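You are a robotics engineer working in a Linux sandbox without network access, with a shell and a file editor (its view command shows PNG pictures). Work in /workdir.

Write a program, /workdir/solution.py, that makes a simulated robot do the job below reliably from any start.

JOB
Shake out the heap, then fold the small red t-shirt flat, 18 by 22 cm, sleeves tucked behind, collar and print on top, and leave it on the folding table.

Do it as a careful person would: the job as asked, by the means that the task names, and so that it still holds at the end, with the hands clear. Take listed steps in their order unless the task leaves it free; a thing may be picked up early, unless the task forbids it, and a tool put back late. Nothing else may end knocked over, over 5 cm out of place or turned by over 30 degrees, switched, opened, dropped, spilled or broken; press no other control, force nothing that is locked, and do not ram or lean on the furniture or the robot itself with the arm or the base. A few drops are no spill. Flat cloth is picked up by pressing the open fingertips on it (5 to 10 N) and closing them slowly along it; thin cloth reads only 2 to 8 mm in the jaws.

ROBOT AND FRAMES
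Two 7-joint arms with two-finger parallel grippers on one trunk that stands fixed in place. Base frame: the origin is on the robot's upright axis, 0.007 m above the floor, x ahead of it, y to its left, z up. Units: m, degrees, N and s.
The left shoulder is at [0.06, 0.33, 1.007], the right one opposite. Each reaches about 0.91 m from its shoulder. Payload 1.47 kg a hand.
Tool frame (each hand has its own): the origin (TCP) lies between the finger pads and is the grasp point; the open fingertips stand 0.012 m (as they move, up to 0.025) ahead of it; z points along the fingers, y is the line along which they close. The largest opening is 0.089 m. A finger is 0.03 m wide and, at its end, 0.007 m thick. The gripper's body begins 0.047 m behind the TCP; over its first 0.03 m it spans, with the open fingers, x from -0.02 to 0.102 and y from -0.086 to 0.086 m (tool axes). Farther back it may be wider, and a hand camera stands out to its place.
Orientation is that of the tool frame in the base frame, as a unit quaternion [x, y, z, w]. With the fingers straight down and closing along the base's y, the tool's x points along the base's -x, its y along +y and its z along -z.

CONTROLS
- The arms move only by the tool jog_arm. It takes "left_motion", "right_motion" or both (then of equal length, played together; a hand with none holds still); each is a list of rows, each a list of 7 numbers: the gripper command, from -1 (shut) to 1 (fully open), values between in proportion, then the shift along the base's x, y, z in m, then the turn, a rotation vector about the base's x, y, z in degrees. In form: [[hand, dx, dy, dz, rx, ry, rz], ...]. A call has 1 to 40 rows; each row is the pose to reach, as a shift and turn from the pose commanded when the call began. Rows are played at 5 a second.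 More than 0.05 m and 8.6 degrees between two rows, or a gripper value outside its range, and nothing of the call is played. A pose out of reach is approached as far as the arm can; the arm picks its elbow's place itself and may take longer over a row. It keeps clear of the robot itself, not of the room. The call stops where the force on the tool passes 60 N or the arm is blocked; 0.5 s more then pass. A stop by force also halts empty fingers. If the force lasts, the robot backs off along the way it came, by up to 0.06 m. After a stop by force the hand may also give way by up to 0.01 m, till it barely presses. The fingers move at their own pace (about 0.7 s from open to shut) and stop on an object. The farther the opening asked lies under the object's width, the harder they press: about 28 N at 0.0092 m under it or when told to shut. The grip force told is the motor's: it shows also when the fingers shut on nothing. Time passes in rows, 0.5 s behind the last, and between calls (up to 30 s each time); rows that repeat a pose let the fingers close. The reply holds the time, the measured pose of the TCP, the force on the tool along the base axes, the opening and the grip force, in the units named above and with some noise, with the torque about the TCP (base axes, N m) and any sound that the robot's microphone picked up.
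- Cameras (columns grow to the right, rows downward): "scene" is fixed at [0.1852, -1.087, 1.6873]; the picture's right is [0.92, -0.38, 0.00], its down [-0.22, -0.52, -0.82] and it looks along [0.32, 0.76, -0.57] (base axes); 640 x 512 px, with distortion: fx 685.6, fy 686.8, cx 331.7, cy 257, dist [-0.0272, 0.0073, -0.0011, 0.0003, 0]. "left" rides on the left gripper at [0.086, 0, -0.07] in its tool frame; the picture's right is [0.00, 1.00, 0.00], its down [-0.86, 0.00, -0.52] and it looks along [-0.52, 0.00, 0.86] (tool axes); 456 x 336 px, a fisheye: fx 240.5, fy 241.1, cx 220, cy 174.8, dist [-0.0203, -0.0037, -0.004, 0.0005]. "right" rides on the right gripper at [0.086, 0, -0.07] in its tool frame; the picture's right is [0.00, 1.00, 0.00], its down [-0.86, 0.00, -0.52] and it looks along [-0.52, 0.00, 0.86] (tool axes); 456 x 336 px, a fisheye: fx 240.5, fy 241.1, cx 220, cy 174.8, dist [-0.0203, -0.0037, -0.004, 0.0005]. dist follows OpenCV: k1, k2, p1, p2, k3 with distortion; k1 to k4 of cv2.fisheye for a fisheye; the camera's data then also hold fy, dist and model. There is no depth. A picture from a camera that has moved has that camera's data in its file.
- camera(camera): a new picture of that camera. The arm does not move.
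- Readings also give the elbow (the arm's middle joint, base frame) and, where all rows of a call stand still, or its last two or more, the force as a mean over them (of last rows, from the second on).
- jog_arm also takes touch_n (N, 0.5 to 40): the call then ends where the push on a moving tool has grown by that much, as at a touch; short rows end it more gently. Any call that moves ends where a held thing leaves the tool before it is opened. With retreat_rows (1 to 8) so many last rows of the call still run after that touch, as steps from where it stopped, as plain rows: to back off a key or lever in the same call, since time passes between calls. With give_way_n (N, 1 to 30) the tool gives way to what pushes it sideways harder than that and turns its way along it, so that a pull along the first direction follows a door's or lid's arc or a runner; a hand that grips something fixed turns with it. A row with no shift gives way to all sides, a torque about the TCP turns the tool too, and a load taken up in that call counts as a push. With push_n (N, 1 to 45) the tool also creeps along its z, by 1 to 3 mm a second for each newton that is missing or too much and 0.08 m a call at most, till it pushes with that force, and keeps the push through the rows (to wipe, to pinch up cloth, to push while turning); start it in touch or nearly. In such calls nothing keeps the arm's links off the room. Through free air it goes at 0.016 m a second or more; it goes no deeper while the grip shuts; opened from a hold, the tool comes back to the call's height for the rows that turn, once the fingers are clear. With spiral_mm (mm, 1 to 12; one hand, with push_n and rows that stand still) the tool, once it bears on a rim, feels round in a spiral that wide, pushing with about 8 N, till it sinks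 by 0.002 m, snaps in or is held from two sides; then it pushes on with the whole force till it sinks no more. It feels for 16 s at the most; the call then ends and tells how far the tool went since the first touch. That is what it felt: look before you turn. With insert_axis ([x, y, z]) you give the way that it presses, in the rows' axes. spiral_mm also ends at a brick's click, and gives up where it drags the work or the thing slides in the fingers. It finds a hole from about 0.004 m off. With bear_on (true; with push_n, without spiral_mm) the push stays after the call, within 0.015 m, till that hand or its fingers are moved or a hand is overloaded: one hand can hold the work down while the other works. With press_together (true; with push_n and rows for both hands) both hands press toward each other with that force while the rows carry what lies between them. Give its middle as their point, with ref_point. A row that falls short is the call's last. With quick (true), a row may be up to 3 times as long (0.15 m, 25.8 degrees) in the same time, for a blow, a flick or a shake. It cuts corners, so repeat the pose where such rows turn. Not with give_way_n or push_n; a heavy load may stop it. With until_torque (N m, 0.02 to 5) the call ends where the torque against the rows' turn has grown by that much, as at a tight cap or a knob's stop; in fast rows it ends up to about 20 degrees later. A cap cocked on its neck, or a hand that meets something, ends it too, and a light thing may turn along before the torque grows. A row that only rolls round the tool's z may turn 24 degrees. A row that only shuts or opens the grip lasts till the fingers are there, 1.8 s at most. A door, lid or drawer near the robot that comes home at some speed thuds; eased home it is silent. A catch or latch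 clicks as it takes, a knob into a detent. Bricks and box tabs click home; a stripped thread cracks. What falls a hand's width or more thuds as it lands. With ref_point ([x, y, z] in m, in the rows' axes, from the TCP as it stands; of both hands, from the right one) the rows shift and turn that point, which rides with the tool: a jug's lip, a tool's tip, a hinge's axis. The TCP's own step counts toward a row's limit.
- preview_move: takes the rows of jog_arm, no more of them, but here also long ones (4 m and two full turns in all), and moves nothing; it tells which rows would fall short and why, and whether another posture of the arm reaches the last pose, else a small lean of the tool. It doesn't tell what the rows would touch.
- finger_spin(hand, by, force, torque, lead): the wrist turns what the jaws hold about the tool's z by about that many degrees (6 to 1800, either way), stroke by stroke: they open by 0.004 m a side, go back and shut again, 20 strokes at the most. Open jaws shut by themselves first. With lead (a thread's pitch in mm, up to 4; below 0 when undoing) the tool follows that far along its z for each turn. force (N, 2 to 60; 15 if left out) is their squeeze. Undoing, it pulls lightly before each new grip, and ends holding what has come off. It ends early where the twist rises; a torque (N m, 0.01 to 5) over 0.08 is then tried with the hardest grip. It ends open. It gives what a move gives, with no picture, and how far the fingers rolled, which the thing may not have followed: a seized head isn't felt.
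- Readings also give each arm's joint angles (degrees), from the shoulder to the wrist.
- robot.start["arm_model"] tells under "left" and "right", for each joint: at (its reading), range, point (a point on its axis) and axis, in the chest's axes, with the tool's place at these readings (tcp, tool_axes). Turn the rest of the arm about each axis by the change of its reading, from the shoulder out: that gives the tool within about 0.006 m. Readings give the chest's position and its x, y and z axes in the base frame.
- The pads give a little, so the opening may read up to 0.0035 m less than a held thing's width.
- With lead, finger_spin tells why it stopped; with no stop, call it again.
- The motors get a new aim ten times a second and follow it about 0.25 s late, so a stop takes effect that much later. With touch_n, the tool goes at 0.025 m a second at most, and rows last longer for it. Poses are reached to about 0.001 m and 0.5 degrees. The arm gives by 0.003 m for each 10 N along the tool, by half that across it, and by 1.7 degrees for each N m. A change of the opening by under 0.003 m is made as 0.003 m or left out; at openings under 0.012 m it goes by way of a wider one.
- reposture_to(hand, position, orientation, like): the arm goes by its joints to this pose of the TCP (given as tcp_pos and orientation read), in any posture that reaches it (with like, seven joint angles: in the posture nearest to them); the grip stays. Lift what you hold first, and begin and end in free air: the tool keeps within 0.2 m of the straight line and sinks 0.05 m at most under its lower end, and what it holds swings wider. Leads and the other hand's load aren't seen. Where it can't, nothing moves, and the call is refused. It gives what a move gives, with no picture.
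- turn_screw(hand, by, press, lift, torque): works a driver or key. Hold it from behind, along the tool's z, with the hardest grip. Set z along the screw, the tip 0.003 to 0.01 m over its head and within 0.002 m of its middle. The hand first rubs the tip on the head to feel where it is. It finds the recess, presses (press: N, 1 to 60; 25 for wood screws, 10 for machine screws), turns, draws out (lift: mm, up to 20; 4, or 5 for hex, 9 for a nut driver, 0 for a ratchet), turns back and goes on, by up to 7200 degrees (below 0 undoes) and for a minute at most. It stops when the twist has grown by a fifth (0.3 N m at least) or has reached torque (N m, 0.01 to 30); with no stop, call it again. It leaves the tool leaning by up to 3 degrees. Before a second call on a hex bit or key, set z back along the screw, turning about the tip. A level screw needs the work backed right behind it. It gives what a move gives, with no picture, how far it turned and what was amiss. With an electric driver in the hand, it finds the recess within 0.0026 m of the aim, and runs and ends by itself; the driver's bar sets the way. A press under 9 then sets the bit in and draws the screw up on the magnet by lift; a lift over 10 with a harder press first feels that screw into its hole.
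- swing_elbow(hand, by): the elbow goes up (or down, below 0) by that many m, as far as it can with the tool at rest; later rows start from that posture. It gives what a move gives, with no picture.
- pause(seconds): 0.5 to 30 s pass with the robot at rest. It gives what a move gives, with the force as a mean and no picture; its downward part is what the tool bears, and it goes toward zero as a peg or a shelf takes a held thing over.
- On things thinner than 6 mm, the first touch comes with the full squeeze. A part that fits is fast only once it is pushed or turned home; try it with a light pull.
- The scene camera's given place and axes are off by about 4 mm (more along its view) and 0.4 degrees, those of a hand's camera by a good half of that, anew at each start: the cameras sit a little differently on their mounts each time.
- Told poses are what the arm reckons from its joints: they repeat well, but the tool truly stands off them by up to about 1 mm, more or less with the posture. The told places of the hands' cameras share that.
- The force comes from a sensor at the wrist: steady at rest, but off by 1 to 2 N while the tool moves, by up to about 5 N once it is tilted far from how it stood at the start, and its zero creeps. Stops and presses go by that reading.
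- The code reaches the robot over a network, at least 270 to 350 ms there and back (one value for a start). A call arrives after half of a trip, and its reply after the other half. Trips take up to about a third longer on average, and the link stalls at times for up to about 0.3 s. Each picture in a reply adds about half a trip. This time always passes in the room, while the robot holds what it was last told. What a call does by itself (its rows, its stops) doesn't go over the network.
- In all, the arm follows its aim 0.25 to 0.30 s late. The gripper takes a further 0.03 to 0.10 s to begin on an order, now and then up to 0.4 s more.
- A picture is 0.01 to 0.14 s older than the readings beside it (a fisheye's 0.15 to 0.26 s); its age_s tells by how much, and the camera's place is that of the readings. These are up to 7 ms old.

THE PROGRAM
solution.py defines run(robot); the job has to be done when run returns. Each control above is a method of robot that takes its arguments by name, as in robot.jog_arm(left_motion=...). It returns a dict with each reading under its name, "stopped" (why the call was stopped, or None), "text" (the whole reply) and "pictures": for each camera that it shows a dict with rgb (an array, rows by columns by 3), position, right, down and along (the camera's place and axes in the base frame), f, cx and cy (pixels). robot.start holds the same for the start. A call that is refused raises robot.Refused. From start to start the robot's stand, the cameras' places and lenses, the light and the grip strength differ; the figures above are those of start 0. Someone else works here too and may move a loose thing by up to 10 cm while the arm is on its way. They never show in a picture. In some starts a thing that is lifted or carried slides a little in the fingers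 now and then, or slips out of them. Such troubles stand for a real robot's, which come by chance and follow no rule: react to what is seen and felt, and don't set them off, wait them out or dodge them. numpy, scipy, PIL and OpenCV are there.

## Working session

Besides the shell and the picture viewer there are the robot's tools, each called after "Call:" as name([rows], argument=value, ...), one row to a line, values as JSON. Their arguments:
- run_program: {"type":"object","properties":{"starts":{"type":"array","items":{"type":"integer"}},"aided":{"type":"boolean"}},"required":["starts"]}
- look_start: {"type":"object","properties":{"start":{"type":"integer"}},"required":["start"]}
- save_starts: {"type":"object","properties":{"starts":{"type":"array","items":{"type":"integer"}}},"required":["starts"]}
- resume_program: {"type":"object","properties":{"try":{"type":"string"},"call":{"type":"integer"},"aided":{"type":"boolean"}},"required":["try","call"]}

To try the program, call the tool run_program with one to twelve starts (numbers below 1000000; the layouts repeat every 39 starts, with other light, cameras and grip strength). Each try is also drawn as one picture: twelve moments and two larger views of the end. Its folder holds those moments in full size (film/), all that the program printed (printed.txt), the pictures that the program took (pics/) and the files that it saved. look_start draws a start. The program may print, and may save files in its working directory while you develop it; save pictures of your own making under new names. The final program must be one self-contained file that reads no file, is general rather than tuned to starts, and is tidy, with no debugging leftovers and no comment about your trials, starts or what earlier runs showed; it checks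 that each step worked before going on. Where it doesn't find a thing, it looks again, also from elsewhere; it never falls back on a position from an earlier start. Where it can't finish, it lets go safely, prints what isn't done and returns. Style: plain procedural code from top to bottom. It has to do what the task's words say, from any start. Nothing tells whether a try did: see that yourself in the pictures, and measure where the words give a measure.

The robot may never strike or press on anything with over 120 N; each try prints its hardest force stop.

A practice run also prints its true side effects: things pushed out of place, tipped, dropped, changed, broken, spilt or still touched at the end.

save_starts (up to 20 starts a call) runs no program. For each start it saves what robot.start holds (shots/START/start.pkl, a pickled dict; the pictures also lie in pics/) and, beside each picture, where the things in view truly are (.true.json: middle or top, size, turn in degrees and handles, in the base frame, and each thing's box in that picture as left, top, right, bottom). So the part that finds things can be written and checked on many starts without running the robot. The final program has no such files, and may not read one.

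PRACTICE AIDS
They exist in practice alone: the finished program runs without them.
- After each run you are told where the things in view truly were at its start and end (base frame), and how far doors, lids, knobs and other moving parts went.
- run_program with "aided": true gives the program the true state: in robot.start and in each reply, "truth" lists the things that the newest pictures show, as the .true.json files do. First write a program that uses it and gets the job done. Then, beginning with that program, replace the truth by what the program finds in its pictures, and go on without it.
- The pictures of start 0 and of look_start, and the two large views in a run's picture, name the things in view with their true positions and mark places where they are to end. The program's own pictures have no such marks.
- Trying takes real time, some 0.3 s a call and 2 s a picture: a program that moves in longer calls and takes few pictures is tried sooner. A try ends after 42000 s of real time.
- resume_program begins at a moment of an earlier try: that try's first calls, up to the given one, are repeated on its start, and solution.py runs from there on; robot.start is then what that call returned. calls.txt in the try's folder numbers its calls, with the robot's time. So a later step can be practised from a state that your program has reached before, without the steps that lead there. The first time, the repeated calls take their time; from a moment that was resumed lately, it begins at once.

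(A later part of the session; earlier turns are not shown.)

```bash
cd /workdir/dev; ls; wc -l parts/*; cat parts/60_main.py; cat mk.py; cat e20.py; cat wt.sh
```

```text
brief.py
cache.py
chain.py
chain2.py
chain3.py
chain4.py
dv.py
e0.py
e1.py
e10.py
e11.py
e12.py
e13.py
e14.py
e15.py
e16.py
e17.py
e18.py
e19.py
e2.py
e20.py
e3.py
e4.py
e5.py
e6.py
e7.py
e8.py
e9.py
ew.py
ew2.py
fake.py
feas.py
fres.py
fv.py
fw.py
hem.pk
kb.py
kb.sh
kb2.py
kin.py
last.py
matplotlib_free.py
mk.py
mkset.py
mont.py
p1.py
p2.py
p3.py
p4.py
p5.py
packs.py
parts
parts_v1
parts_v2
parts_v3
parts_v4
parts_v5
parts_v6
parts_v7
parts_v8
parts_v9
pk2.py
pk3.py
pk4.py
rec.py
seq.py
sinfo.py
sq2.py
sq3.py
st.py
sub.py
t1.py
t10.py
t11.py
t12.py
t13.py
t14.py
t15.py
t16.py
t17.py
t18.py
t19.py
t2.py
t20.py
t21.py
t22.py
t23.py
t24.py
t25.py
t26.py
t27.py
t28.py
t29.py
t3.py
t30.py
t31.py
t32.py
t33.py
t34.py
t35.py
t36.py
t37.py
t38.py
t39.py
t4.py
t40.py
t40.txt
t41.py
t42.py
t43.py
t44.py
t45.py
t5.py
t50.py
t51.py
t52.py
t53.py
t54.py
t6.py
t60.py
t61.py
t62.py
t63.py
t64.py
t7.py
t70.py
t71.py
t72.py
t73.py
t74.py
t75.py
t76.py
t77.py
t8.py
t80.py
t81.py
t82.py
t83.py
t84.py
t85.py
t86.py
t87.py
t88.py
t9.py
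tops.py
tp.py
util.py
views.pk
vw.py
world.py
wt.sh
xdev.py
xexp.py
xlib.py
  368 parts/10_motion.py
  164 parts/20_vision.py
   88 parts/22_table.py
  122 parts/25_shirt.py
  262 parts/30_handling.py
  370 parts/40_shaking.py
  252 parts/50_folding.py
  101 parts/60_main.py
 1727 total


# ---------------------------------------------------------------- the job

TIME_ALLOWED = 3300


def time_used():
    """The share of the time allowed for the job that has passed."""
    return (rig["now"]["t"] - rig["start"]["t"]) / TIME_ALLOWED


def fresh_attempt(side):
    """The state in which the work on a heap begins; its first corner is sought at the back and toward `side`."""
    rig.update(tried=[], draws=0, leftward=None, promising=np.array([0.7, side]))
    return {"throws": 0, "lie": None, "flaps": 0, "drags": 0, "halved": False, "patted": False}


def next_step(attempt):
    """Look at the shirt and do what is due; True once it is folded as asked. Raises Spoilt if it has to be redone."""
    lie = attempt["lie"]
    view = look(placed(lie, [0.1 if attempt["halved"] else 0.21, 0])[1] if lie else -0.07)
    lenience = min(1.4 * time_used(), 1)

    # Shake it out until it lies flat on its face.
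    if not lie:
        lie = recognise(view, rig["leftward"])
        log("lie", lie["score"], lie["sure"], "up" if lie["face_up"] else "down", wrap(lie["angle"]), lie["hem"], lie["size"], "area", area_of(view["shirt"]))
        if holds(rig["far"]) or not (attempt["throws"] and ready_to_fold(view, lie, lenience)):
            shake_out(view, lie)
            attempt["throws"] += 1
            return False

    # Pat the finished fold flat and check it.
    if attempt["halved"] and not attempt["patted"]:
        attempt["patted"] = True
        for along in (0.07, 0.02, -0.03, -0.075):
            pat(MAP[view["shirt"]].mean(0) + along * heading(lie["angle"]), lie["angle"] + 90)
        return False
    if attempt["halved"]:
        flaw = flaw_of(view, lie, lenience)
        if flaw:
            raise Spoilt(flaw)
        return True

    # Fold the sleeves and sides onto the back.
    lie = attempt["lie"] = tracked(view, lie)
    if not lie:
        raise Spoilt("the shirt lost its shape")
    flaps = flap_spots(view, lie)
    if flaps and attempt["flaps"] < 7:
        fold_flap(view, flaps[0])
        attempt["flaps"] += 1
        return False

    # Fold the collar's end over onto the hem's, after turning the strip to where both hands can do so.
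    lie = attempt["lie"] = strip_lie(view, lie)
    length, width = box_round(outline(view["shirt"]), lie["angle"])[2]
    log("strip", width, length, lie)
    if abs(width - WIDTH) > 0.035 + 0.012 * lenience or length < 0.37 or attempt["drags"] > 3:
        raise Spoilt("the sides are not folded in evenly")
    rises = (0.01, 0.19, 0.233)
    attempt["halved"] = fold_in_half(view, lie, rises if attempt["drags"] else rises[:1])
    if not attempt["halved"]:
        attempt["lie"] = swivel(view, lie, rises)
        attempt["drags"] += 1
    return False


def shake_out_and_fold():
    """Work step by step, starting over from the shaking when a fold is spoilt."""
    attempt = fresh_attempt(0)
    while attempt["lie"] or time_used() < 1:
        try:
            if next_step(attempt):
                return
            rig["setbacks"] = 0
        except Hindered as trouble:
            log("HINDERED", *str(trouble).split(), rig["why"])
            put_down(not attempt["lie"])
            rig["setbacks"] += 1
            start_over = attempt["lie"] and (isinstance(trouble, Spoilt) or rig["setbacks"] > 4)
            if rig["setbacks"] > 10 or start_over and time_used() > 0.85:
                raise
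            if start_over:
                attempt, rig["setbacks"] = fresh_attempt(SIDE[rig["far"]]), 0
    raise Hindered("it would not come to lie flat")


def run(robot):
    rig.update(robot=robot, start=robot.start, now=robot.start, grip=dict.fromkeys(HANDS, WIDE), setbacks=0,
               luck=np.random.default_rng(0))
    try:
        find_table()
        shake_out_and_fold()
        print("The shirt is shaken out and folded, and lies on the table with its collar and print on top.")
    except (Hindered, robot.Refused) as trouble:
        for hand in HANDS:
            if rig["grip"][hand] == SHUT:
                play(leaving_rows([hand]))
        print(f"Not done: the shirt is not folded as asked ({trouble}).")
import sys
from util import *
D={}
for i in range(39):
    R,o=true_frame(i); D[i]=(np.degrees(np.arctan2(R[1,0],R[0,0])).item(),o.tolist(),load(i)['left_tcp_pos'])
src=''.join(open(f).read() for f in sorted(glob.glob('parts/[1-8]*.py')))
open('/workdir/solution.py','w').write(src+open('xdev.py').read()+open('xexp.py').read()+f"\nDEV={D!r}\n"+open(sys.argv[1]).read())
CAP1,CAP2,WALL=1500,1700,8000
def variant(): pass
_flaw=flaw_of
def flaw_of(view,lie,slack):
    photograph('scene'); f=_flaw(view,lie,0); print('done' if not f else 'Not',f)
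    try: close_look(MAP[view['shirt']].mean(0))
    except Hindered as e: log('exp',*str(e).split(),rig['why'])
    return f or ('again' if time.time()-rig['w']<5500 else None)
#!/bin/bash
rm -rf /tmp/fake/w_start*; export OMP_NUM_THREADS=1 OPENBLAS_NUM_THREADS=1
echo "$@" | xargs -n1 -P2 timeout 280 python3 world.py
python3 brief.py /tmp/fake/w_start*
```

```bash
cd /workdir/dev; cat parts/50_folding.py
```

```text
# ---------------------------------------------------------------- folding

HALF_STRIP = WIDTH / 2 - 0.01
CAR_BELOW_COLLAR = 0.14
DRAG_STYLES = ((0.8, 1), (0.8, 0), (0.4, 1), (0.2, 0), (0.5, 0.5), (0, 1), (-0.3, 0))


def fold_way(spot, point, tool, lean):
    """Waypoints that carry a pinch over in an arc. The wrist leans ahead, so that the cloth's edge falls forward."""
    way, shares = unit(spot["travel"]), np.array([0, 0.06, 0.2, 0.4, 0.6, 0.8, 0.94, 1])
    roll = at(across(way), 0) * (0 if lean is None else np.radians(lean) - np.arcsin(-tool[:2, 2] @ way))
    last = turn(roll) @ tool
    clearance = np.interp(np.linalg.norm(spot["travel"]), [0.06, 0.2], [0.01, 0.022]) + 0.012 * abs(last[2, 1])
    end = at(point[:2] + spot["travel"] + 0.02 * (tool - last)[:2, 2], pinch_height(last) + clearance)
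    heights = np.maximum(2 * spot["apex"] * np.sqrt(shares * (1 - shares)), spot["rise"] * (1 - shares ** 2))
    return [(point + share * (end - point) + height * UP, turn(share * roll) @ tool, None)
            for share, height in zip(shares, heights)]


def drag_way(spot, point, tool, style):
    """Waypoints that drag a pinch along its path. The style tells by what shares the wrist turns along and straightens up."""
    turning, straightening = style
    upright, way = turn_between(tool, fingers_down(yaw_of(tool))), []
    for share, (shift, angle) in zip(np.linspace(0, 1, len(spot["path"])), spot["path"]):
        turned = turn(np.radians(turning * angle) * UP) @ turn(share * straightening * upright) @ tool
        way.append((at(point[:2] + shift + 0.02 * (tool - turned)[:2, 2], pinch_height(turned) + 0.012), turned, None))
    return way


def carrying(spots, way_of, styles, begin):
    """Rows that carry the pinches in the first of the styles that the arms can do."""
    return first(plan({hand: way_of(spot, begin[hand]["point"], begin[hand]["tool"], style)
                       for hand, spot in spots.items()}, begin, step=0.03, margin=0.006) for style in styles)


def way_to_carry(spots, way_of, styles):
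    return approach(spots, lambda state: carrying(spots, way_of, styles, state))


def carry(view, spots, way_of, styles, makeshifts):
    """Pinch the spots, carry them and let go; False, with nothing moved, if the arms can't."""
    way = way_to_carry(spots, way_of, styles)
    log("carry", {hand: (spot["point"], spot.get("travel"), spot.get("rise")) for hand, spot in spots.items()}, styles, bool(way) or rig["why"])
    if way:
        pinch(view, spots, way)
        perform(carrying(spots, way_of, styles + makeshifts, posture()), "carry the cloth")
        let_go(spots, {hand: spot["stroke"] for hand, spot in spots.items()})
    return bool(way)


def fold(view, options, last_resort=True):
    """Fold by the first of these sets of spots that the arms can manage; with the wrists leaning back as a last resort."""
    choices = [(spots, leans) for spots in options for leans in ((45, 25), (8, None, -8))]
    choices += [(spots, (-25,)) for spots in options if last_resort]
    return any(carry(view, spots, fold_way, leans, (None, 0, -20, -40)) for spots, leans in choices)


def measured(lie, points):
    """How far points lie from the hem toward the collar, and to the left of the shirt's middle line."""
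    return spun(points - lie["hem"], -lie["angle"]).T


def flap_spots(view, lie):
    """Spots from which to fold in what stands out beside the strip: sleeves, a short one first, then hem corners."""
    rim = outline(view["shirt"])
    rim = rim[(rim[:, 0] < 0.04) | (rim[:, 1] < 0.16)]  # no pinch right by the towel warmer
    along, aside = measured(lie, rim)
    edges = [np.median(np.append(aside[(abs(along - 0.3) < 0.08) & (side * aside > 0)], side)) for side in (1, -1)]
    creases = [edge - np.sign(edge) * HALF_STRIP for edge in edges if abs(edge) < 0.125]
    middle, spots = np.mean(creases or 0), []
    for sleeve, side in itertools.product((True, False), (1, -1)):
        tip = np.argmax(np.where(along > 0.2, side * aside + 0.2 * along, -1) if sleeve else
                        np.where(along < 0.16, side * aside - 0.15 * along, -1))
        inward = unit(MAP[view["shirt"] & (np.linalg.norm(MAP - rim[tip], axis=-1) < 0.04)].mean(0) - rim[tip])
        point, way = np.maximum(rim[tip] + 0.011 * inward, SAFELY_ON), heading(lie["angle"] - 90 * side)
        flap = side * (measured(lie, point)[1] - middle) - HALF_STRIP
        travel = max(2 * flap + np.interp(flap, [0.1, 0.155], [0.012, -0.04]), 0.1) if sleeve else 2 * flap + 0.034
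        if side * (aside[tip] - middle) > HALF_STRIP + (0.033 if sleeve else 0.02):
            spots.append({"point": point, "closing": lie["angle"] + 90, "opening": 0.035,
                          "travel": max(travel, 0.05) * way, "stroke": 0.04 * way, "rise": 0.005,
                          "apex": 0.01 + travel / 4, "rank": (not sleeve, flap > 0.12)})
    log("edges", edges, [spot["travel"] for spot in spots])
    return sorted(spots, key=lambda spot: (spot["rank"], len(pinch_tools(rig["near"], spot))))


def ready_to_fold(view, lie, lenience):
    """Whether the shirt lies flat on its face, with its sleeves and hem within reach."""
    if not lie["sure"] or lie["face_up"] or area_of(view["shirt"]) < 0.126 - 0.013 * lenience:
        return False
    marks = np.array([(0.05, 0.154, 0.04), (0.13, 0.153, 0.018), (0.2, 0.152, 0.018), (0.395, 0.11, 0.016),
                      (0.41, 0.07, 0.014), (0.0, 0.09, 0.03), (0.0, 0.0, 0.03), (0.33, 0.17, 0.045)])
    off = cKDTree(lie["rim"]).query([placed(lie, marks[:, :2] * [1, side]) for side in (1, -1)])[0]
    log("marks", *[" ".join(str(round(1000 * value)) for value in row) for row in off])
    sleeve_out = off[:, -1].max() > 0.018
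    return np.all(off < marks[:, 2]) and sleeve_out and all(
        any(way_to_carry({hand: spot}, fold_way, (25, None, -25)) for hand in (rig["near"], rig["far"]))
        for spot in flap_spots(view, lie))


def fold_flap(view, spot):
    if not fold(view, [{hand: spot} for hand in (rig["near"], rig["far"])]):
        raise Hindered("could not reach the shirt's side")


def strip_lie(view, lie):
    """The lie set along the middle of the strip that is left once both sides are folded in."""
    along, aside = measured(lie, MAP[view["shirt"]])
    slope, offset = np.polyfit(along, aside, 1)
    return {"hem": lie["hem"] + spun([along.max() - LENGTH, offset], lie["angle"]), "size": 1.0,
            "angle": lie["angle"] + np.degrees(np.arctan(slope))}


def strip_corners(view, lie):
    """Points just inside the strip's corners, in the shirt's own axes: the shoulders, then the hem's ends."""
    rim = measured(lie, outline(view["shirt"])).T
    return np.array([rim[np.argmax(rim @ [end, 1.2 * side])] - [0.01 * end, 0.01 * side]
                     for end in (1, -1) for side in (1, -1)])


def halving_spots(lie, corners, rise):
    """Spots for both hands at the strip's shoulders. Lifting them by `rise` draws the hem nearer, for a shorter way."""
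    drawn, way = np.interp(rise, [0.01, 0.19, 0.233], [0, 0.105, 0.15]), -heading(lie["angle"])
    points = np.maximum(placed(lie, corners[:2]) + 0.005 * rig["setbacks"] * way, SAFELY_ON)
    ends = points + np.outer(2 * (measured(lie, points)[0] - LENGTH + HEIGHT) - 0.018 - drawn, way)
    order = min([0, 1], [1, 0], key=lambda order: crowding(*points[order]) + crowding(*ends[order]))
    return {hand: {"point": points[i], "closing": lie["angle"], "tilt": 22, "opening": 0.035, "rise": rise,
                   "travel": ends[i] - points[i], "apex": 0.14, "stroke": 0.05 * way} for hand, i in zip(HANDS, order)}


def fold_in_half(view, lie, rises):
    """Carry both shoulders over to the hem; False, with nothing moved, if the hands can't from here."""
    return fold(view, [halving_spots(lie, strip_corners(view, lie), rise) for rise in rises], len(rises) > 1)


def strip_goals(lie):
    """Lies along the table's front, as far toward the near arm as the far hand can follow."""
    side, near, far = SIDE[rig["far"]], shoulder(rig["near"])[:2], shoulder(rig["far"])[:2]
    track = np.column_stack([np.full(40, FRONT + 0.04), np.linspace(-0.28, 0.135, 40)])[::int(side)] - far
    within = (np.linalg.norm(track, axis=1) < 0.82) & (side * unit(track) @ across(near - far) > 0.175)
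    limit, goals = far[1] + track[within.argmax(), 1], []
    for toward_far, slant, shift in itertools.product((False, True), (10, 0, 20), (0, 0.03, -0.03, 0.06)):
        angle = side * (90 - slant if toward_far else -90 - slant)
        reach = LENGTH / 2 * heading(angle)[1]
        middle = min(limit + side * (abs(reach) - 0.02), 0.2 - reach) + side * shift
        goal = {"hem": np.array([FRONT + 0.022 - spun(STRIP, angle)[:, 0].min(), middle - reach]),
                "angle": angle, "size": 1.0}
        if placed(goal, STRIP)[:, 1].min() > RIGHT + 0.02 and not UNDER_WARMER[cell_of(placed(goal, STRIP))].any():
            goals.append(goal)
    return [goal for goal in goals if abs(wrap(goal["angle"] - lie["angle"] + 40 * side)) < 100]


def dragging_spots(lie, goal, corners):
    """Pairs of spots at the strip's two ends from which it can be dragged to the goal; leading corners first."""
    spin, middle = wrap(goal["angle"] - lie["angle"]), np.array([LENGTH / 2, 0])
    shares = np.linspace(0, 1, 8)
    paths = np.array([(1 - share) * placed(lie, middle) + share * placed(goal, middle)
                      + spun(corners - middle, lie["angle"] + share * spin) for share in shares])
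    paths[1:] += np.maximum(SAFELY_ON - 0.02 - paths[1:].min(1, keepdims=True), 0)
    inward = unit(paths[:, [1, 0, 3, 2]] - paths)
    pushing = (np.diff(paths, axis=0) * inward[1:]).sum(2).clip(0).sum(0) * [6, 6, 2, 2]
    options = []
    for pair in itertools.permutations(range(4), 2):
        reach = max(np.linalg.norm(paths[:, i] - shoulder(hand)[:2], axis=1).max() for hand, i in zip(HANDS, pair))
        if pair[0] // 2 != pair[1] // 2 and reach < 0.87:
            cost = max(crowding(*step) for step in paths[:, pair]) + pushing[list(pair)].sum()
            options.append((cost, {hand: {"point": np.maximum(paths[0, i], SAFELY_ON), "closing": lie["angle"] + 90,
                                          "opening": 0.035, "stroke": 0.035 * unit(paths[-1, i] - paths[-1, i ^ 1]),
                                          "path": list(zip(paths[:, i] - paths[0, i], shares * spin))}
                                   for hand, i in zip(HANDS, pair)}))
    return [spots for cost, spots in sorted(options, key=lambda option: option[0])[:4]]


def tug_spot(view, lie, goal):
    """A spot on the strip's rim from which one hand can draw it, unturned, toward the goal."""
    rim, middle = outline(view["shirt"]), MAP[view["shirt"]].mean(0)
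    shift = np.maximum(placed(goal, [LENGTH / 2, 0]) - middle, SAFELY_ON - rim.min(0))
    return {"point": rim[np.argmax(unit(rim - middle) @ shift)] - 0.012 * unit(shift), "closing": bearing(shift),
            "opening": 0.04, "stroke": 0.035 * unit(shift), "path": [(0 * shift, 0), (shift, 0)]}


def swivel(view, lie, rises):
    """Drag the strip to where both hands can fold it in half, or a part of the way; gives how it should lie then."""
    corners = strip_corners(view, lie)
    workable = (goal for leans in ((None, 25, 0), (-25,)) for rise in rises for goal in strip_goals(lie)[:6]
                if way_to_carry(halving_spots(goal, corners, rise), fold_way, leans))

    def dragged(goal):
        log("goal", goal)
        return any(carry(view, spots, drag_way, DRAG_STYLES[:4], DRAG_STYLES[4:])
                   for spots in dragging_spots(lie, goal, corners))

    goal = first(goal for goal in itertools.islice(workable, 3) if dragged(goal))
    if goal:
        return goal
    for goal in strip_goals(lie)[:1]:
        spot, spin = tug_spot(view, lie, goal), wrap(goal["angle"] - lie["angle"])
        if np.linalg.norm(spot["path"][-1][0]) > 0.03 and carry(view, {rig["near"]: spot}, drag_way, DRAG_STYLES[:2], ()):
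            return {**lie, "hem": lie["hem"] + spot["path"][-1][0]}
        halfway = {**lie, "hem": (lie["hem"] + goal["hem"]) / 2, "angle": lie["angle"] + spin / 2}
        if abs(spin) > 20 and dragged(halfway):
            return halfway
    raise Hindered("could not bring the shirt's shoulders within reach")


def pat(point, closing):
    """Press lightly on the folded shirt with the open fingertips, if the near hand can get there."""
    hand = rig["near"]
    for _, tool in pinch_tools(hand, {"point": point, "closing": closing})[:8]:
        on_table = pinch_height(tool) + 0.0125 * tool[2, 2]
        over = route({hand: (at(point, 0.1), tool, WIDE)})
        rows = over and plan({hand: [(at(point, on_table + 0.035), None, None, 2)]}, over[-1])
        if rows:
            perform(over + rows, "reach the folded shirt", quick=True)
            perform(plan({hand: [(at(point, on_table), None, None)]}, step=0.005, margin=0), "pat the fold", touch_n=4)
            return let_go([hand])
    log("no pat", point, rig["why"])
    return None


def box_round(rim, angle):
    """The smallest rectangle round a rim, turned about like `angle`: its turn, its middle, its length and width."""
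    angle = min(angle + np.arange(-20, 21), key=lambda angle: np.ptp(spun(rim, -angle), axis=0).prod())
    points = spun(rim, -angle)
    return angle, spun((points.min(0) + points.max(0)) / 2, angle), np.ptp(points, axis=0)


def flaw_of(view, lie, lenience):
    """What is wrong with the folded shirt; None if nothing is. `lenience` runs from 0 to 1."""
    eye, packet = to_table(view["picture"]["position"]), morph(view["shirt"], cv2.MORPH_CLOSE, 0.03)
    red, yellow = -np.diff(view["tone"]).transpose(2, 0, 1)
    inner = morph(packet, cv2.MORPH_ERODE, 0.006)
    printed, car = inner & (red < 0.6 * np.median(red[packet])), inner & (yellow > np.median(yellow[packet]) + 0.45)
    if area_of(car) < 0.0008 or area_of(printed) < 0.006 - 0.0012 * lenience:
        log("rect", area_of(printed) * 1e4)
        return "the print does not lie open on top"
    rim, car = [eye[:2] + (points - eye[:2]) * (1 - z / eye[2]) for points, z in ((outline(packet), 0.01), (MAP[car], 0.026))]
    angle, middle, (length, width) = box_round(rim, lie["angle"])
    car = spun(car - middle, -angle)
    aside, short = abs(np.percentile(car[:, 1], [1, 99]).mean()), length / 2 + np.median(car[:, 0]) - CAR_BELOW_COLLAR
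    filled = cv2.contourArea(rim.astype(np.float32)) / (length * width)
    log("rect", width, length, filled, area_of(printed) * 1e4, aside, short)
    if max(abs(length - HEIGHT), abs(width - WIDTH)) > 0.02 + 0.012 * lenience:
        return f"the fold is off size, {100 * width:.0f} by {100 * length:.0f} cm"
    if filled < 0.82 - 0.07 * lenience or aside > 0.018 + 0.012 * lenience:
        return "the fold is lopsided"
    if abs(short - 0.004) > 0.022 + 0.02 * lenience:
        return "the collar does not lie at the end of the fold"
    if area_of(packet & ~ON_TABLE) > 0.0015:
        return "the shirt hangs over the table's edge"
    return None
```

```bash
cd /workdir/dev; cat parts/30_handling.py
```

```text
# ---------------------------------------------------------------- looking and pinching

SAFELY_ON = np.array([FRONT, RIGHT]) + 0.016


class Hindered(Exception):
    """A step could not be carried out; the shirt has to be looked at again."""


class Spoilt(Hindered):
    """The fold came out wrong; the shirt has to be shaken out again."""


def perform(rows, what, **options):
    if not rows:
        raise Hindered("found no safe way to " + what)
    if play(rows, **options)["stopped"] and "touch_n" not in options:
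        raise Hindered("was stopped trying to " + what)


def parking_poses(hand):
    toward = outward(hand, np.array([0.0, -0.1]))
    for aside, radius in itertools.product((30, 15, 0, -15), (0.32, 0.4)):
        point = at(shoulder(hand)[:2] + radius * heading(toward + SIDE[hand] * aside), 0.24)
        yield point, fingers_down(outward(hand, point)), WIDE


def lookout_poses(hand, nearest, y):
    """Poses from which the hand's camera sees the table from x = `nearest` on, past its own fingers."""
    for x, z in itertools.product(np.arange(0.0, -0.3, -0.04), (0.66, 0.62, 0.56)):
        tool = fingers_down(0, 39 - np.degrees(np.arctan2(x - nearest, z)))
        point = np.array([x, y, z]) - tool @ HAND_CAMERA
        if wrist_span(hand, point, tool) < WRIST_REACH - 0.005:
            yield point, tool, WIDE


def picture_by(camera):
    return rig["robot"].camera(camera=camera)["pictures"][camera]


def photograph(camera):
    return top_view(camera, picture_by(camera))


def view_from(nearest, y):
    """Raise the near hand over the table and take its picture. The far arm parks, unless it holds the shirt."""
    near, far = rig["near"], rig["far"]
    poses = {} if holds(far) else {far: list(parking_poses(far))}
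    poses[near] = list(lookout_poses(near, nearest, y))
    rows = first(route(dict(zip(poses, some))) for some in itertools.product(*[each[:6] for each in poses.values()]))
    if rows:
        perform(rows + rows[-1:], "look at the table", quick=True)
    for hand, options in () if rows else poses.items():
        single = first(route({hand: pose}, detours=10) for pose in options)
        if single:
            perform(single + single[-1:], "look at the table", quick=True)
        elif not any(unwind(hand, point, tool) for point, tool, _ in options) and hand == near:
            raise Hindered("found no safe way to look at the table")
    view = photograph(near)
    for hand in poses:
        if abs(rig["now"][hand + "_joint angles"][2]) > (12 if rig["setbacks"] or hand == far else 28):
            any(unwind(hand, point, tool) for point, tool, _ in parking_poses(hand))
    return view


def look(y):
    """The table from above with the shirt marked; a second picture fills in what the first one misses."""
    view = view_from(FRONT - 0.03, np.clip(y + (0, 0, 0.15, -0.1)[rig["setbacks"] % 4], -0.17, 0.1))
    shirt = shirt_cells(view)
    cut = morph(shirt, cv2.MORPH_DILATE, 0.004) & ~view["seen"] & ~UNDER_WARMER
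    if holds(rig["far"]):
        cut &= np.linalg.norm(MAP - tcp_of(rig["far"])[:2], axis=-1) > 0.2
    if cut.sum() > 30:
        x, y = MAP[cut].mean(0)
        other = view_from(FRONT + (0.1 if x > 0.1 else -0.1), np.clip(y, -0.15, 0.12))
        view["tone"] = np.where(view["seen"][..., None], view["tone"], other["tone"])
        view["seen"] |= other["seen"]
        shirt = shirt_cells(view)
    if area_of(shirt) < 0.008:
        raise Hindered("could not find the shirt on the table")
    return {**view, "shirt": shirt}


def turn_camera_out(hand):
    """Roll the wrist to the middle of its range, which brings the camera to the far side of the hand."""
    joints = posture()[hand]["joints"]
    halfway = turn(-0.45 * np.radians(joints[6]) * arm_pose(hand, joints)[3][6]) @ tool_of(hand)
    ways = ([((point + tcp_of(hand)) / 2 + 0.04 * UP, halfway, None), (point + 0.08 * UP, tool, None)]
            for point, tool, _ in parking_poses(hand))
    perform(first(plan({hand: way}, margin=0.03, **BRISK) for way in ways), "turn the hand", quick=True)


def feel_table(pictures):
    """Touch a bare place of the table with the near hand; gives the top's height in the base frame."""
    hand, cloth = rig["near"], np.any([cloth_cells(top_view(*picture)) for picture in pictures.items()], axis=0)
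    places = sorted(itertools.product((0.0, 0.1), (-0.26, -0.15, 0.0)),
                    key=lambda place: (np.linalg.norm(MAP[cloth] - place, axis=1) < 0.15).sum())
    rows = first(route({hand: (at(place, 0.06), fingers_down(outward(hand, np.array(place))), grip_for(0.03))})
                 for place in places)
    perform(rows, "reach the table", quick=True)
    rows = plan({hand: [(at(tcp_of(hand), -0.005), None, None)]}, step=0.004, margin=-1)
    if not rows or not play(rows, touch_n=4)["stopped"]:
        raise Hindered("did not feel the table where it was seen")
    height = rig["origin"][2] + tcp_of(hand)[2] - pinch_height(tool_of(hand)) + 0.0003 * force_of(hand)[2]
    log("felt", height - ORG[2], force_of(hand))
    let_go([hand])
    return height


def find_table():
    """Fix the table's frame: roughly from the first pictures, then its height by touch and its edges from above."""
    robot, pictures = rig["robot"], rig["start"]["pictures"]
    for _ in range(3):
        found = locate_table(list(pictures.values()), np.arange(0.76, 0.95, 0.01), TABLE_EDGES)
        if found:
            break
        back_and_up = [[WIDE, -0.02, 0, 0.04, 0, 0, 0]] * 2
        note(robot.jog_arm(left_motion=back_and_up, right_motion=back_and_up))
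        pictures = {camera: picture_by(camera) for camera in pictures}
    else:
        raise Hindered("could not find the shirt and the table")
    set_frame(*found)
    rig["near"], rig["far"] = sorted(HANDS, key=lambda hand: np.linalg.norm(shoulder(hand)[:2] - [0, -0.05]))
    for hand in (rig["far"], rig["near"]):
        turn_camera_out(hand)
    height = feel_table(pictures)
    set_frame(rig["yaw"], at(rig["origin"], height))
    above = view_from(FRONT - 0.06, -0.07)["picture"]
    found = locate_table([above], np.array([height]), TABLE_EDGES[:2])
    if found and np.linalg.norm(found[1] - rig["origin"]) < 0.04:
        set_frame(*found)


def pinch_height(tool):
    """Height of the TCP at which the shut fingertips touch the table."""
    return -0.0245 * tool[2, 2] + 0.015 * abs(tool[2, 0])


def pinch_tools(hand, spot):
    """(cost, tool axes) of the ways to set both fingertips on the table at a spot, best first."""
    options, point = [], at(spot["point"], 0.04)
    best_tilt = spot.get("tilt", 0) + 15 * (rig["setbacks"] % 3)
    for aside, tilt in itertools.product(range(0, 360, 15), (0, 15, 30, 42, 52, 60, -20, -35)):
        yaw, askew = spot["closing"] + 90 + aside, abs(wrap(2 * aside)) / 2
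        twist = abs(wrap(yaw - outward(hand, spot["point"])))
        tool = fingers_down(yaw, tilt)
        if twist > 130 or not 0.17 < wrist_span(hand, point, tool) < WRIST_REACH - 0.01:
            continue
        balls = gripper_balls(point, tool, SHUT)
        forearm = balls[0] + np.outer([0.08, 0.16], [*-heading(outward(hand, balls[0])), 0.3, 0.1])
        if room_gap(np.vstack([balls, forearm])) > 0.02:
            options.append((0.22 * askew + 0.7 * abs(abs(tilt) - best_tilt) + 0.003 * twist ** 2, tool))
    return sorted(options, key=lambda option: option[0])


def descent(spots, tools, begin, margin):
    """Rows down to just over the spots. The tips of tilted fingers land ahead of the TCP, which stays back for that."""
    ways = {}
    for hand, tool in tools.items():
        ahead = max(0.0, 0.0225 * np.linalg.norm(tool[:2, 2]) + 0.015 * tool[2, 2])
        point, grip = spots[hand]["point"] - ahead * unit(tool[:2, 2]), grip_for(spots[hand]["opening"])
        ways[hand] = [(at(point, z), tool, grip, 2) for z in (0.085, pinch_height(tool) + 0.016)]
    return plan(ways, begin, margin=margin, **BRISK)


def pinch_postures(hand, spot):
    """(cost, the arm's state, its spheres) of the ways in which an arm can stand at a spot."""
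    options, point = [], at(spot["point"], 0.035)
    for cost, tool in pinch_tools(hand, spot):
        joints = plain_posture(hand, point, tool)
        if joints is not None and room_gap(arm_balls(hand, joints)) > 0.01:
            options.append((cost, {"point": point, "tool": tool, "joints": joints, "grip": SHUT},
                            arm_balls(hand, joints)))
    return options


def approach(spots, goes_on, begin=None, tries=25):
    """Rows that bring each hand's camera over its spot, and the tool axes to pinch with.

    `goes_on` plans, from the arms' state at the pinch, what is to follow; that has to be possible too."""
    begin, failed = {**(begin or posture()), "spare": 1}, np.empty((0, len(spots), 3, 3))
    choices = itertools.product(*[pinch_postures(hand, spot) for hand, spot in spots.items()])
    for choice in sorted(choices, key=lambda choice: sum(option[0] for option in choice)):
        _, arms, balls = zip(*choice)
        tools = {hand: arm["tool"] for hand, arm in zip(spots, arms)}
        much_the_same = np.any(np.linalg.norm(failed - list(tools.values()), axis=(2, 3)).max(1) < 0.6)
        if much_the_same or len(balls) == 2 and arms_gap(*balls) < 0.018:
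            continue
        rows = goes_on({**begin, **dict(zip(spots, arms))}) and first(
            route({hand: (at(spots[hand]["point"] - (tool @ over)[:2], 0.125), tool, WIDE) for hand, tool in tools.items()},
                  begin, detours) for over, detours in ((0.8 * HAND_CAMERA, 0), ([0, 0, 0.04], 2)))
        down = rows and descent(spots, tools, rows[-1], 0.012)
        if down and goes_on(down[-1]):
            return rows, tools
        failed = np.append(failed, [list(tools.values())], axis=0)
        if len(failed) >= tries:
            break
    return None


def holds(hand):
    return rig["grip"][hand] == SHUT and rig["now"][hand + "_gripper_width"] > 0.0008


def check_hold(hands):
    if not all(holds(hand) for hand in hands):
        raise Hindered("lost hold of the cloth")


def come_down(view, spots, way):
    """Check the spots from close above and lower the fingertips to them."""
    if not way:
        raise Hindered("found no safe way to reach the shirt")
    rows, tools = way
    perform(rows + 2 * rows[-1:], "reach the shirt", quick=True)
    tolerance = (0.3 if area_of(view["shirt"]) < 0.06 else 0.15) + 0.08 * rig["setbacks"]
    for hand, spot in spots.items():
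        close = photograph(hand)
        shift, wrong = tip_shift(close, spot["point"]) if holds(rig["near"]) else local_shift(view, close, spot["point"])
        if wrong > tolerance:
            raise Hindered("found the shirt moved")
        log("shift", shift, wrong)
        spot["point"] = np.maximum(spot["point"] + shift, SAFELY_ON)
    perform(descent(spots, tools, posture(), 0.002), "come down on the shirt", quick=True)


def pinch(view, spots, way):
    """Press the open fingertips on the spots and close them slowly along the cloth."""
    come_down(view, spots, way)
    closing = {hand: [(None, None, None, 5), (tcp_of(hand) + 0.001 * UP, None, SHUT, 5), (None, None, SHUT)]
               for hand in spots}
    perform(plan(closing, margin=-1), "pinch the cloth", push_n=8, insert_axis=[0, 0, -1])
    check_hold(spots)


def leaving_ways(hand, stroke):
    """Ways to open the fingers a little, stroke the freed edge flat and draw them up, best first."""
    point, tool, opened = tcp_of(hand), tool_of(hand), max(rig["grip"][hand], grip_for(0.028))
    homeward, ways = -at(heading(outward(hand, point)), 0), []
    styles = [(1, 0), (1, 15), (1, 30), (0.6, 20), (0.6, -10)] * bool(np.any(stroke)) + [(0, 0)]
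    for (share, swing), (back, rise) in itertools.product(styles, ((0, 0.11), (0.06, 0.09), (-0.04, 0.05))):
        swung = turn(np.radians(-swing) * at(across(unit(stroke)), 0)) @ tool
        over = point + share * at(stroke, 0.01) + 0.02 * (tool - swung)[:, 2]
        ways.append([(point + 0.001 * UP, None, opened, 2), (over, swung, None, 2),
                     (over + back * homeward + rise * UP, None, None)])
    return ways


def leaving_rows(hands, strokes=None):
    """Rows that release the cloth; `strokes` tells for each hand which way its edge has to fall."""
    ways = {hand: leaving_ways(hand, strokes[hand] if strokes else np.zeros(2)) for hand in hands}
    picks, state = sorted(itertools.product(*[range(len(some)) for some in ways.values()]), key=sum), posture()
    rows = first(plan({hand: ways[hand][i] for hand, i in zip(hands, pick)}, margin=0.0) for pick in picks)
    if strokes: log("stroke", *[np.linalg.norm((rows[-3][hand]["point"] - tcp_of(hand))[:2]) for hand in hands if rows])
    return rows or [{"moving": hands, **{hand: {**state[hand], "point": tcp_of(hand) + rise * UP, "grip": grip_for(0.03)}
                                         for hand in hands}} for rise in (0, 0, 0.02, 0.04)]


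def let_go(hands, strokes=None):
    perform(leaving_rows(hands, strokes), "let go")
```

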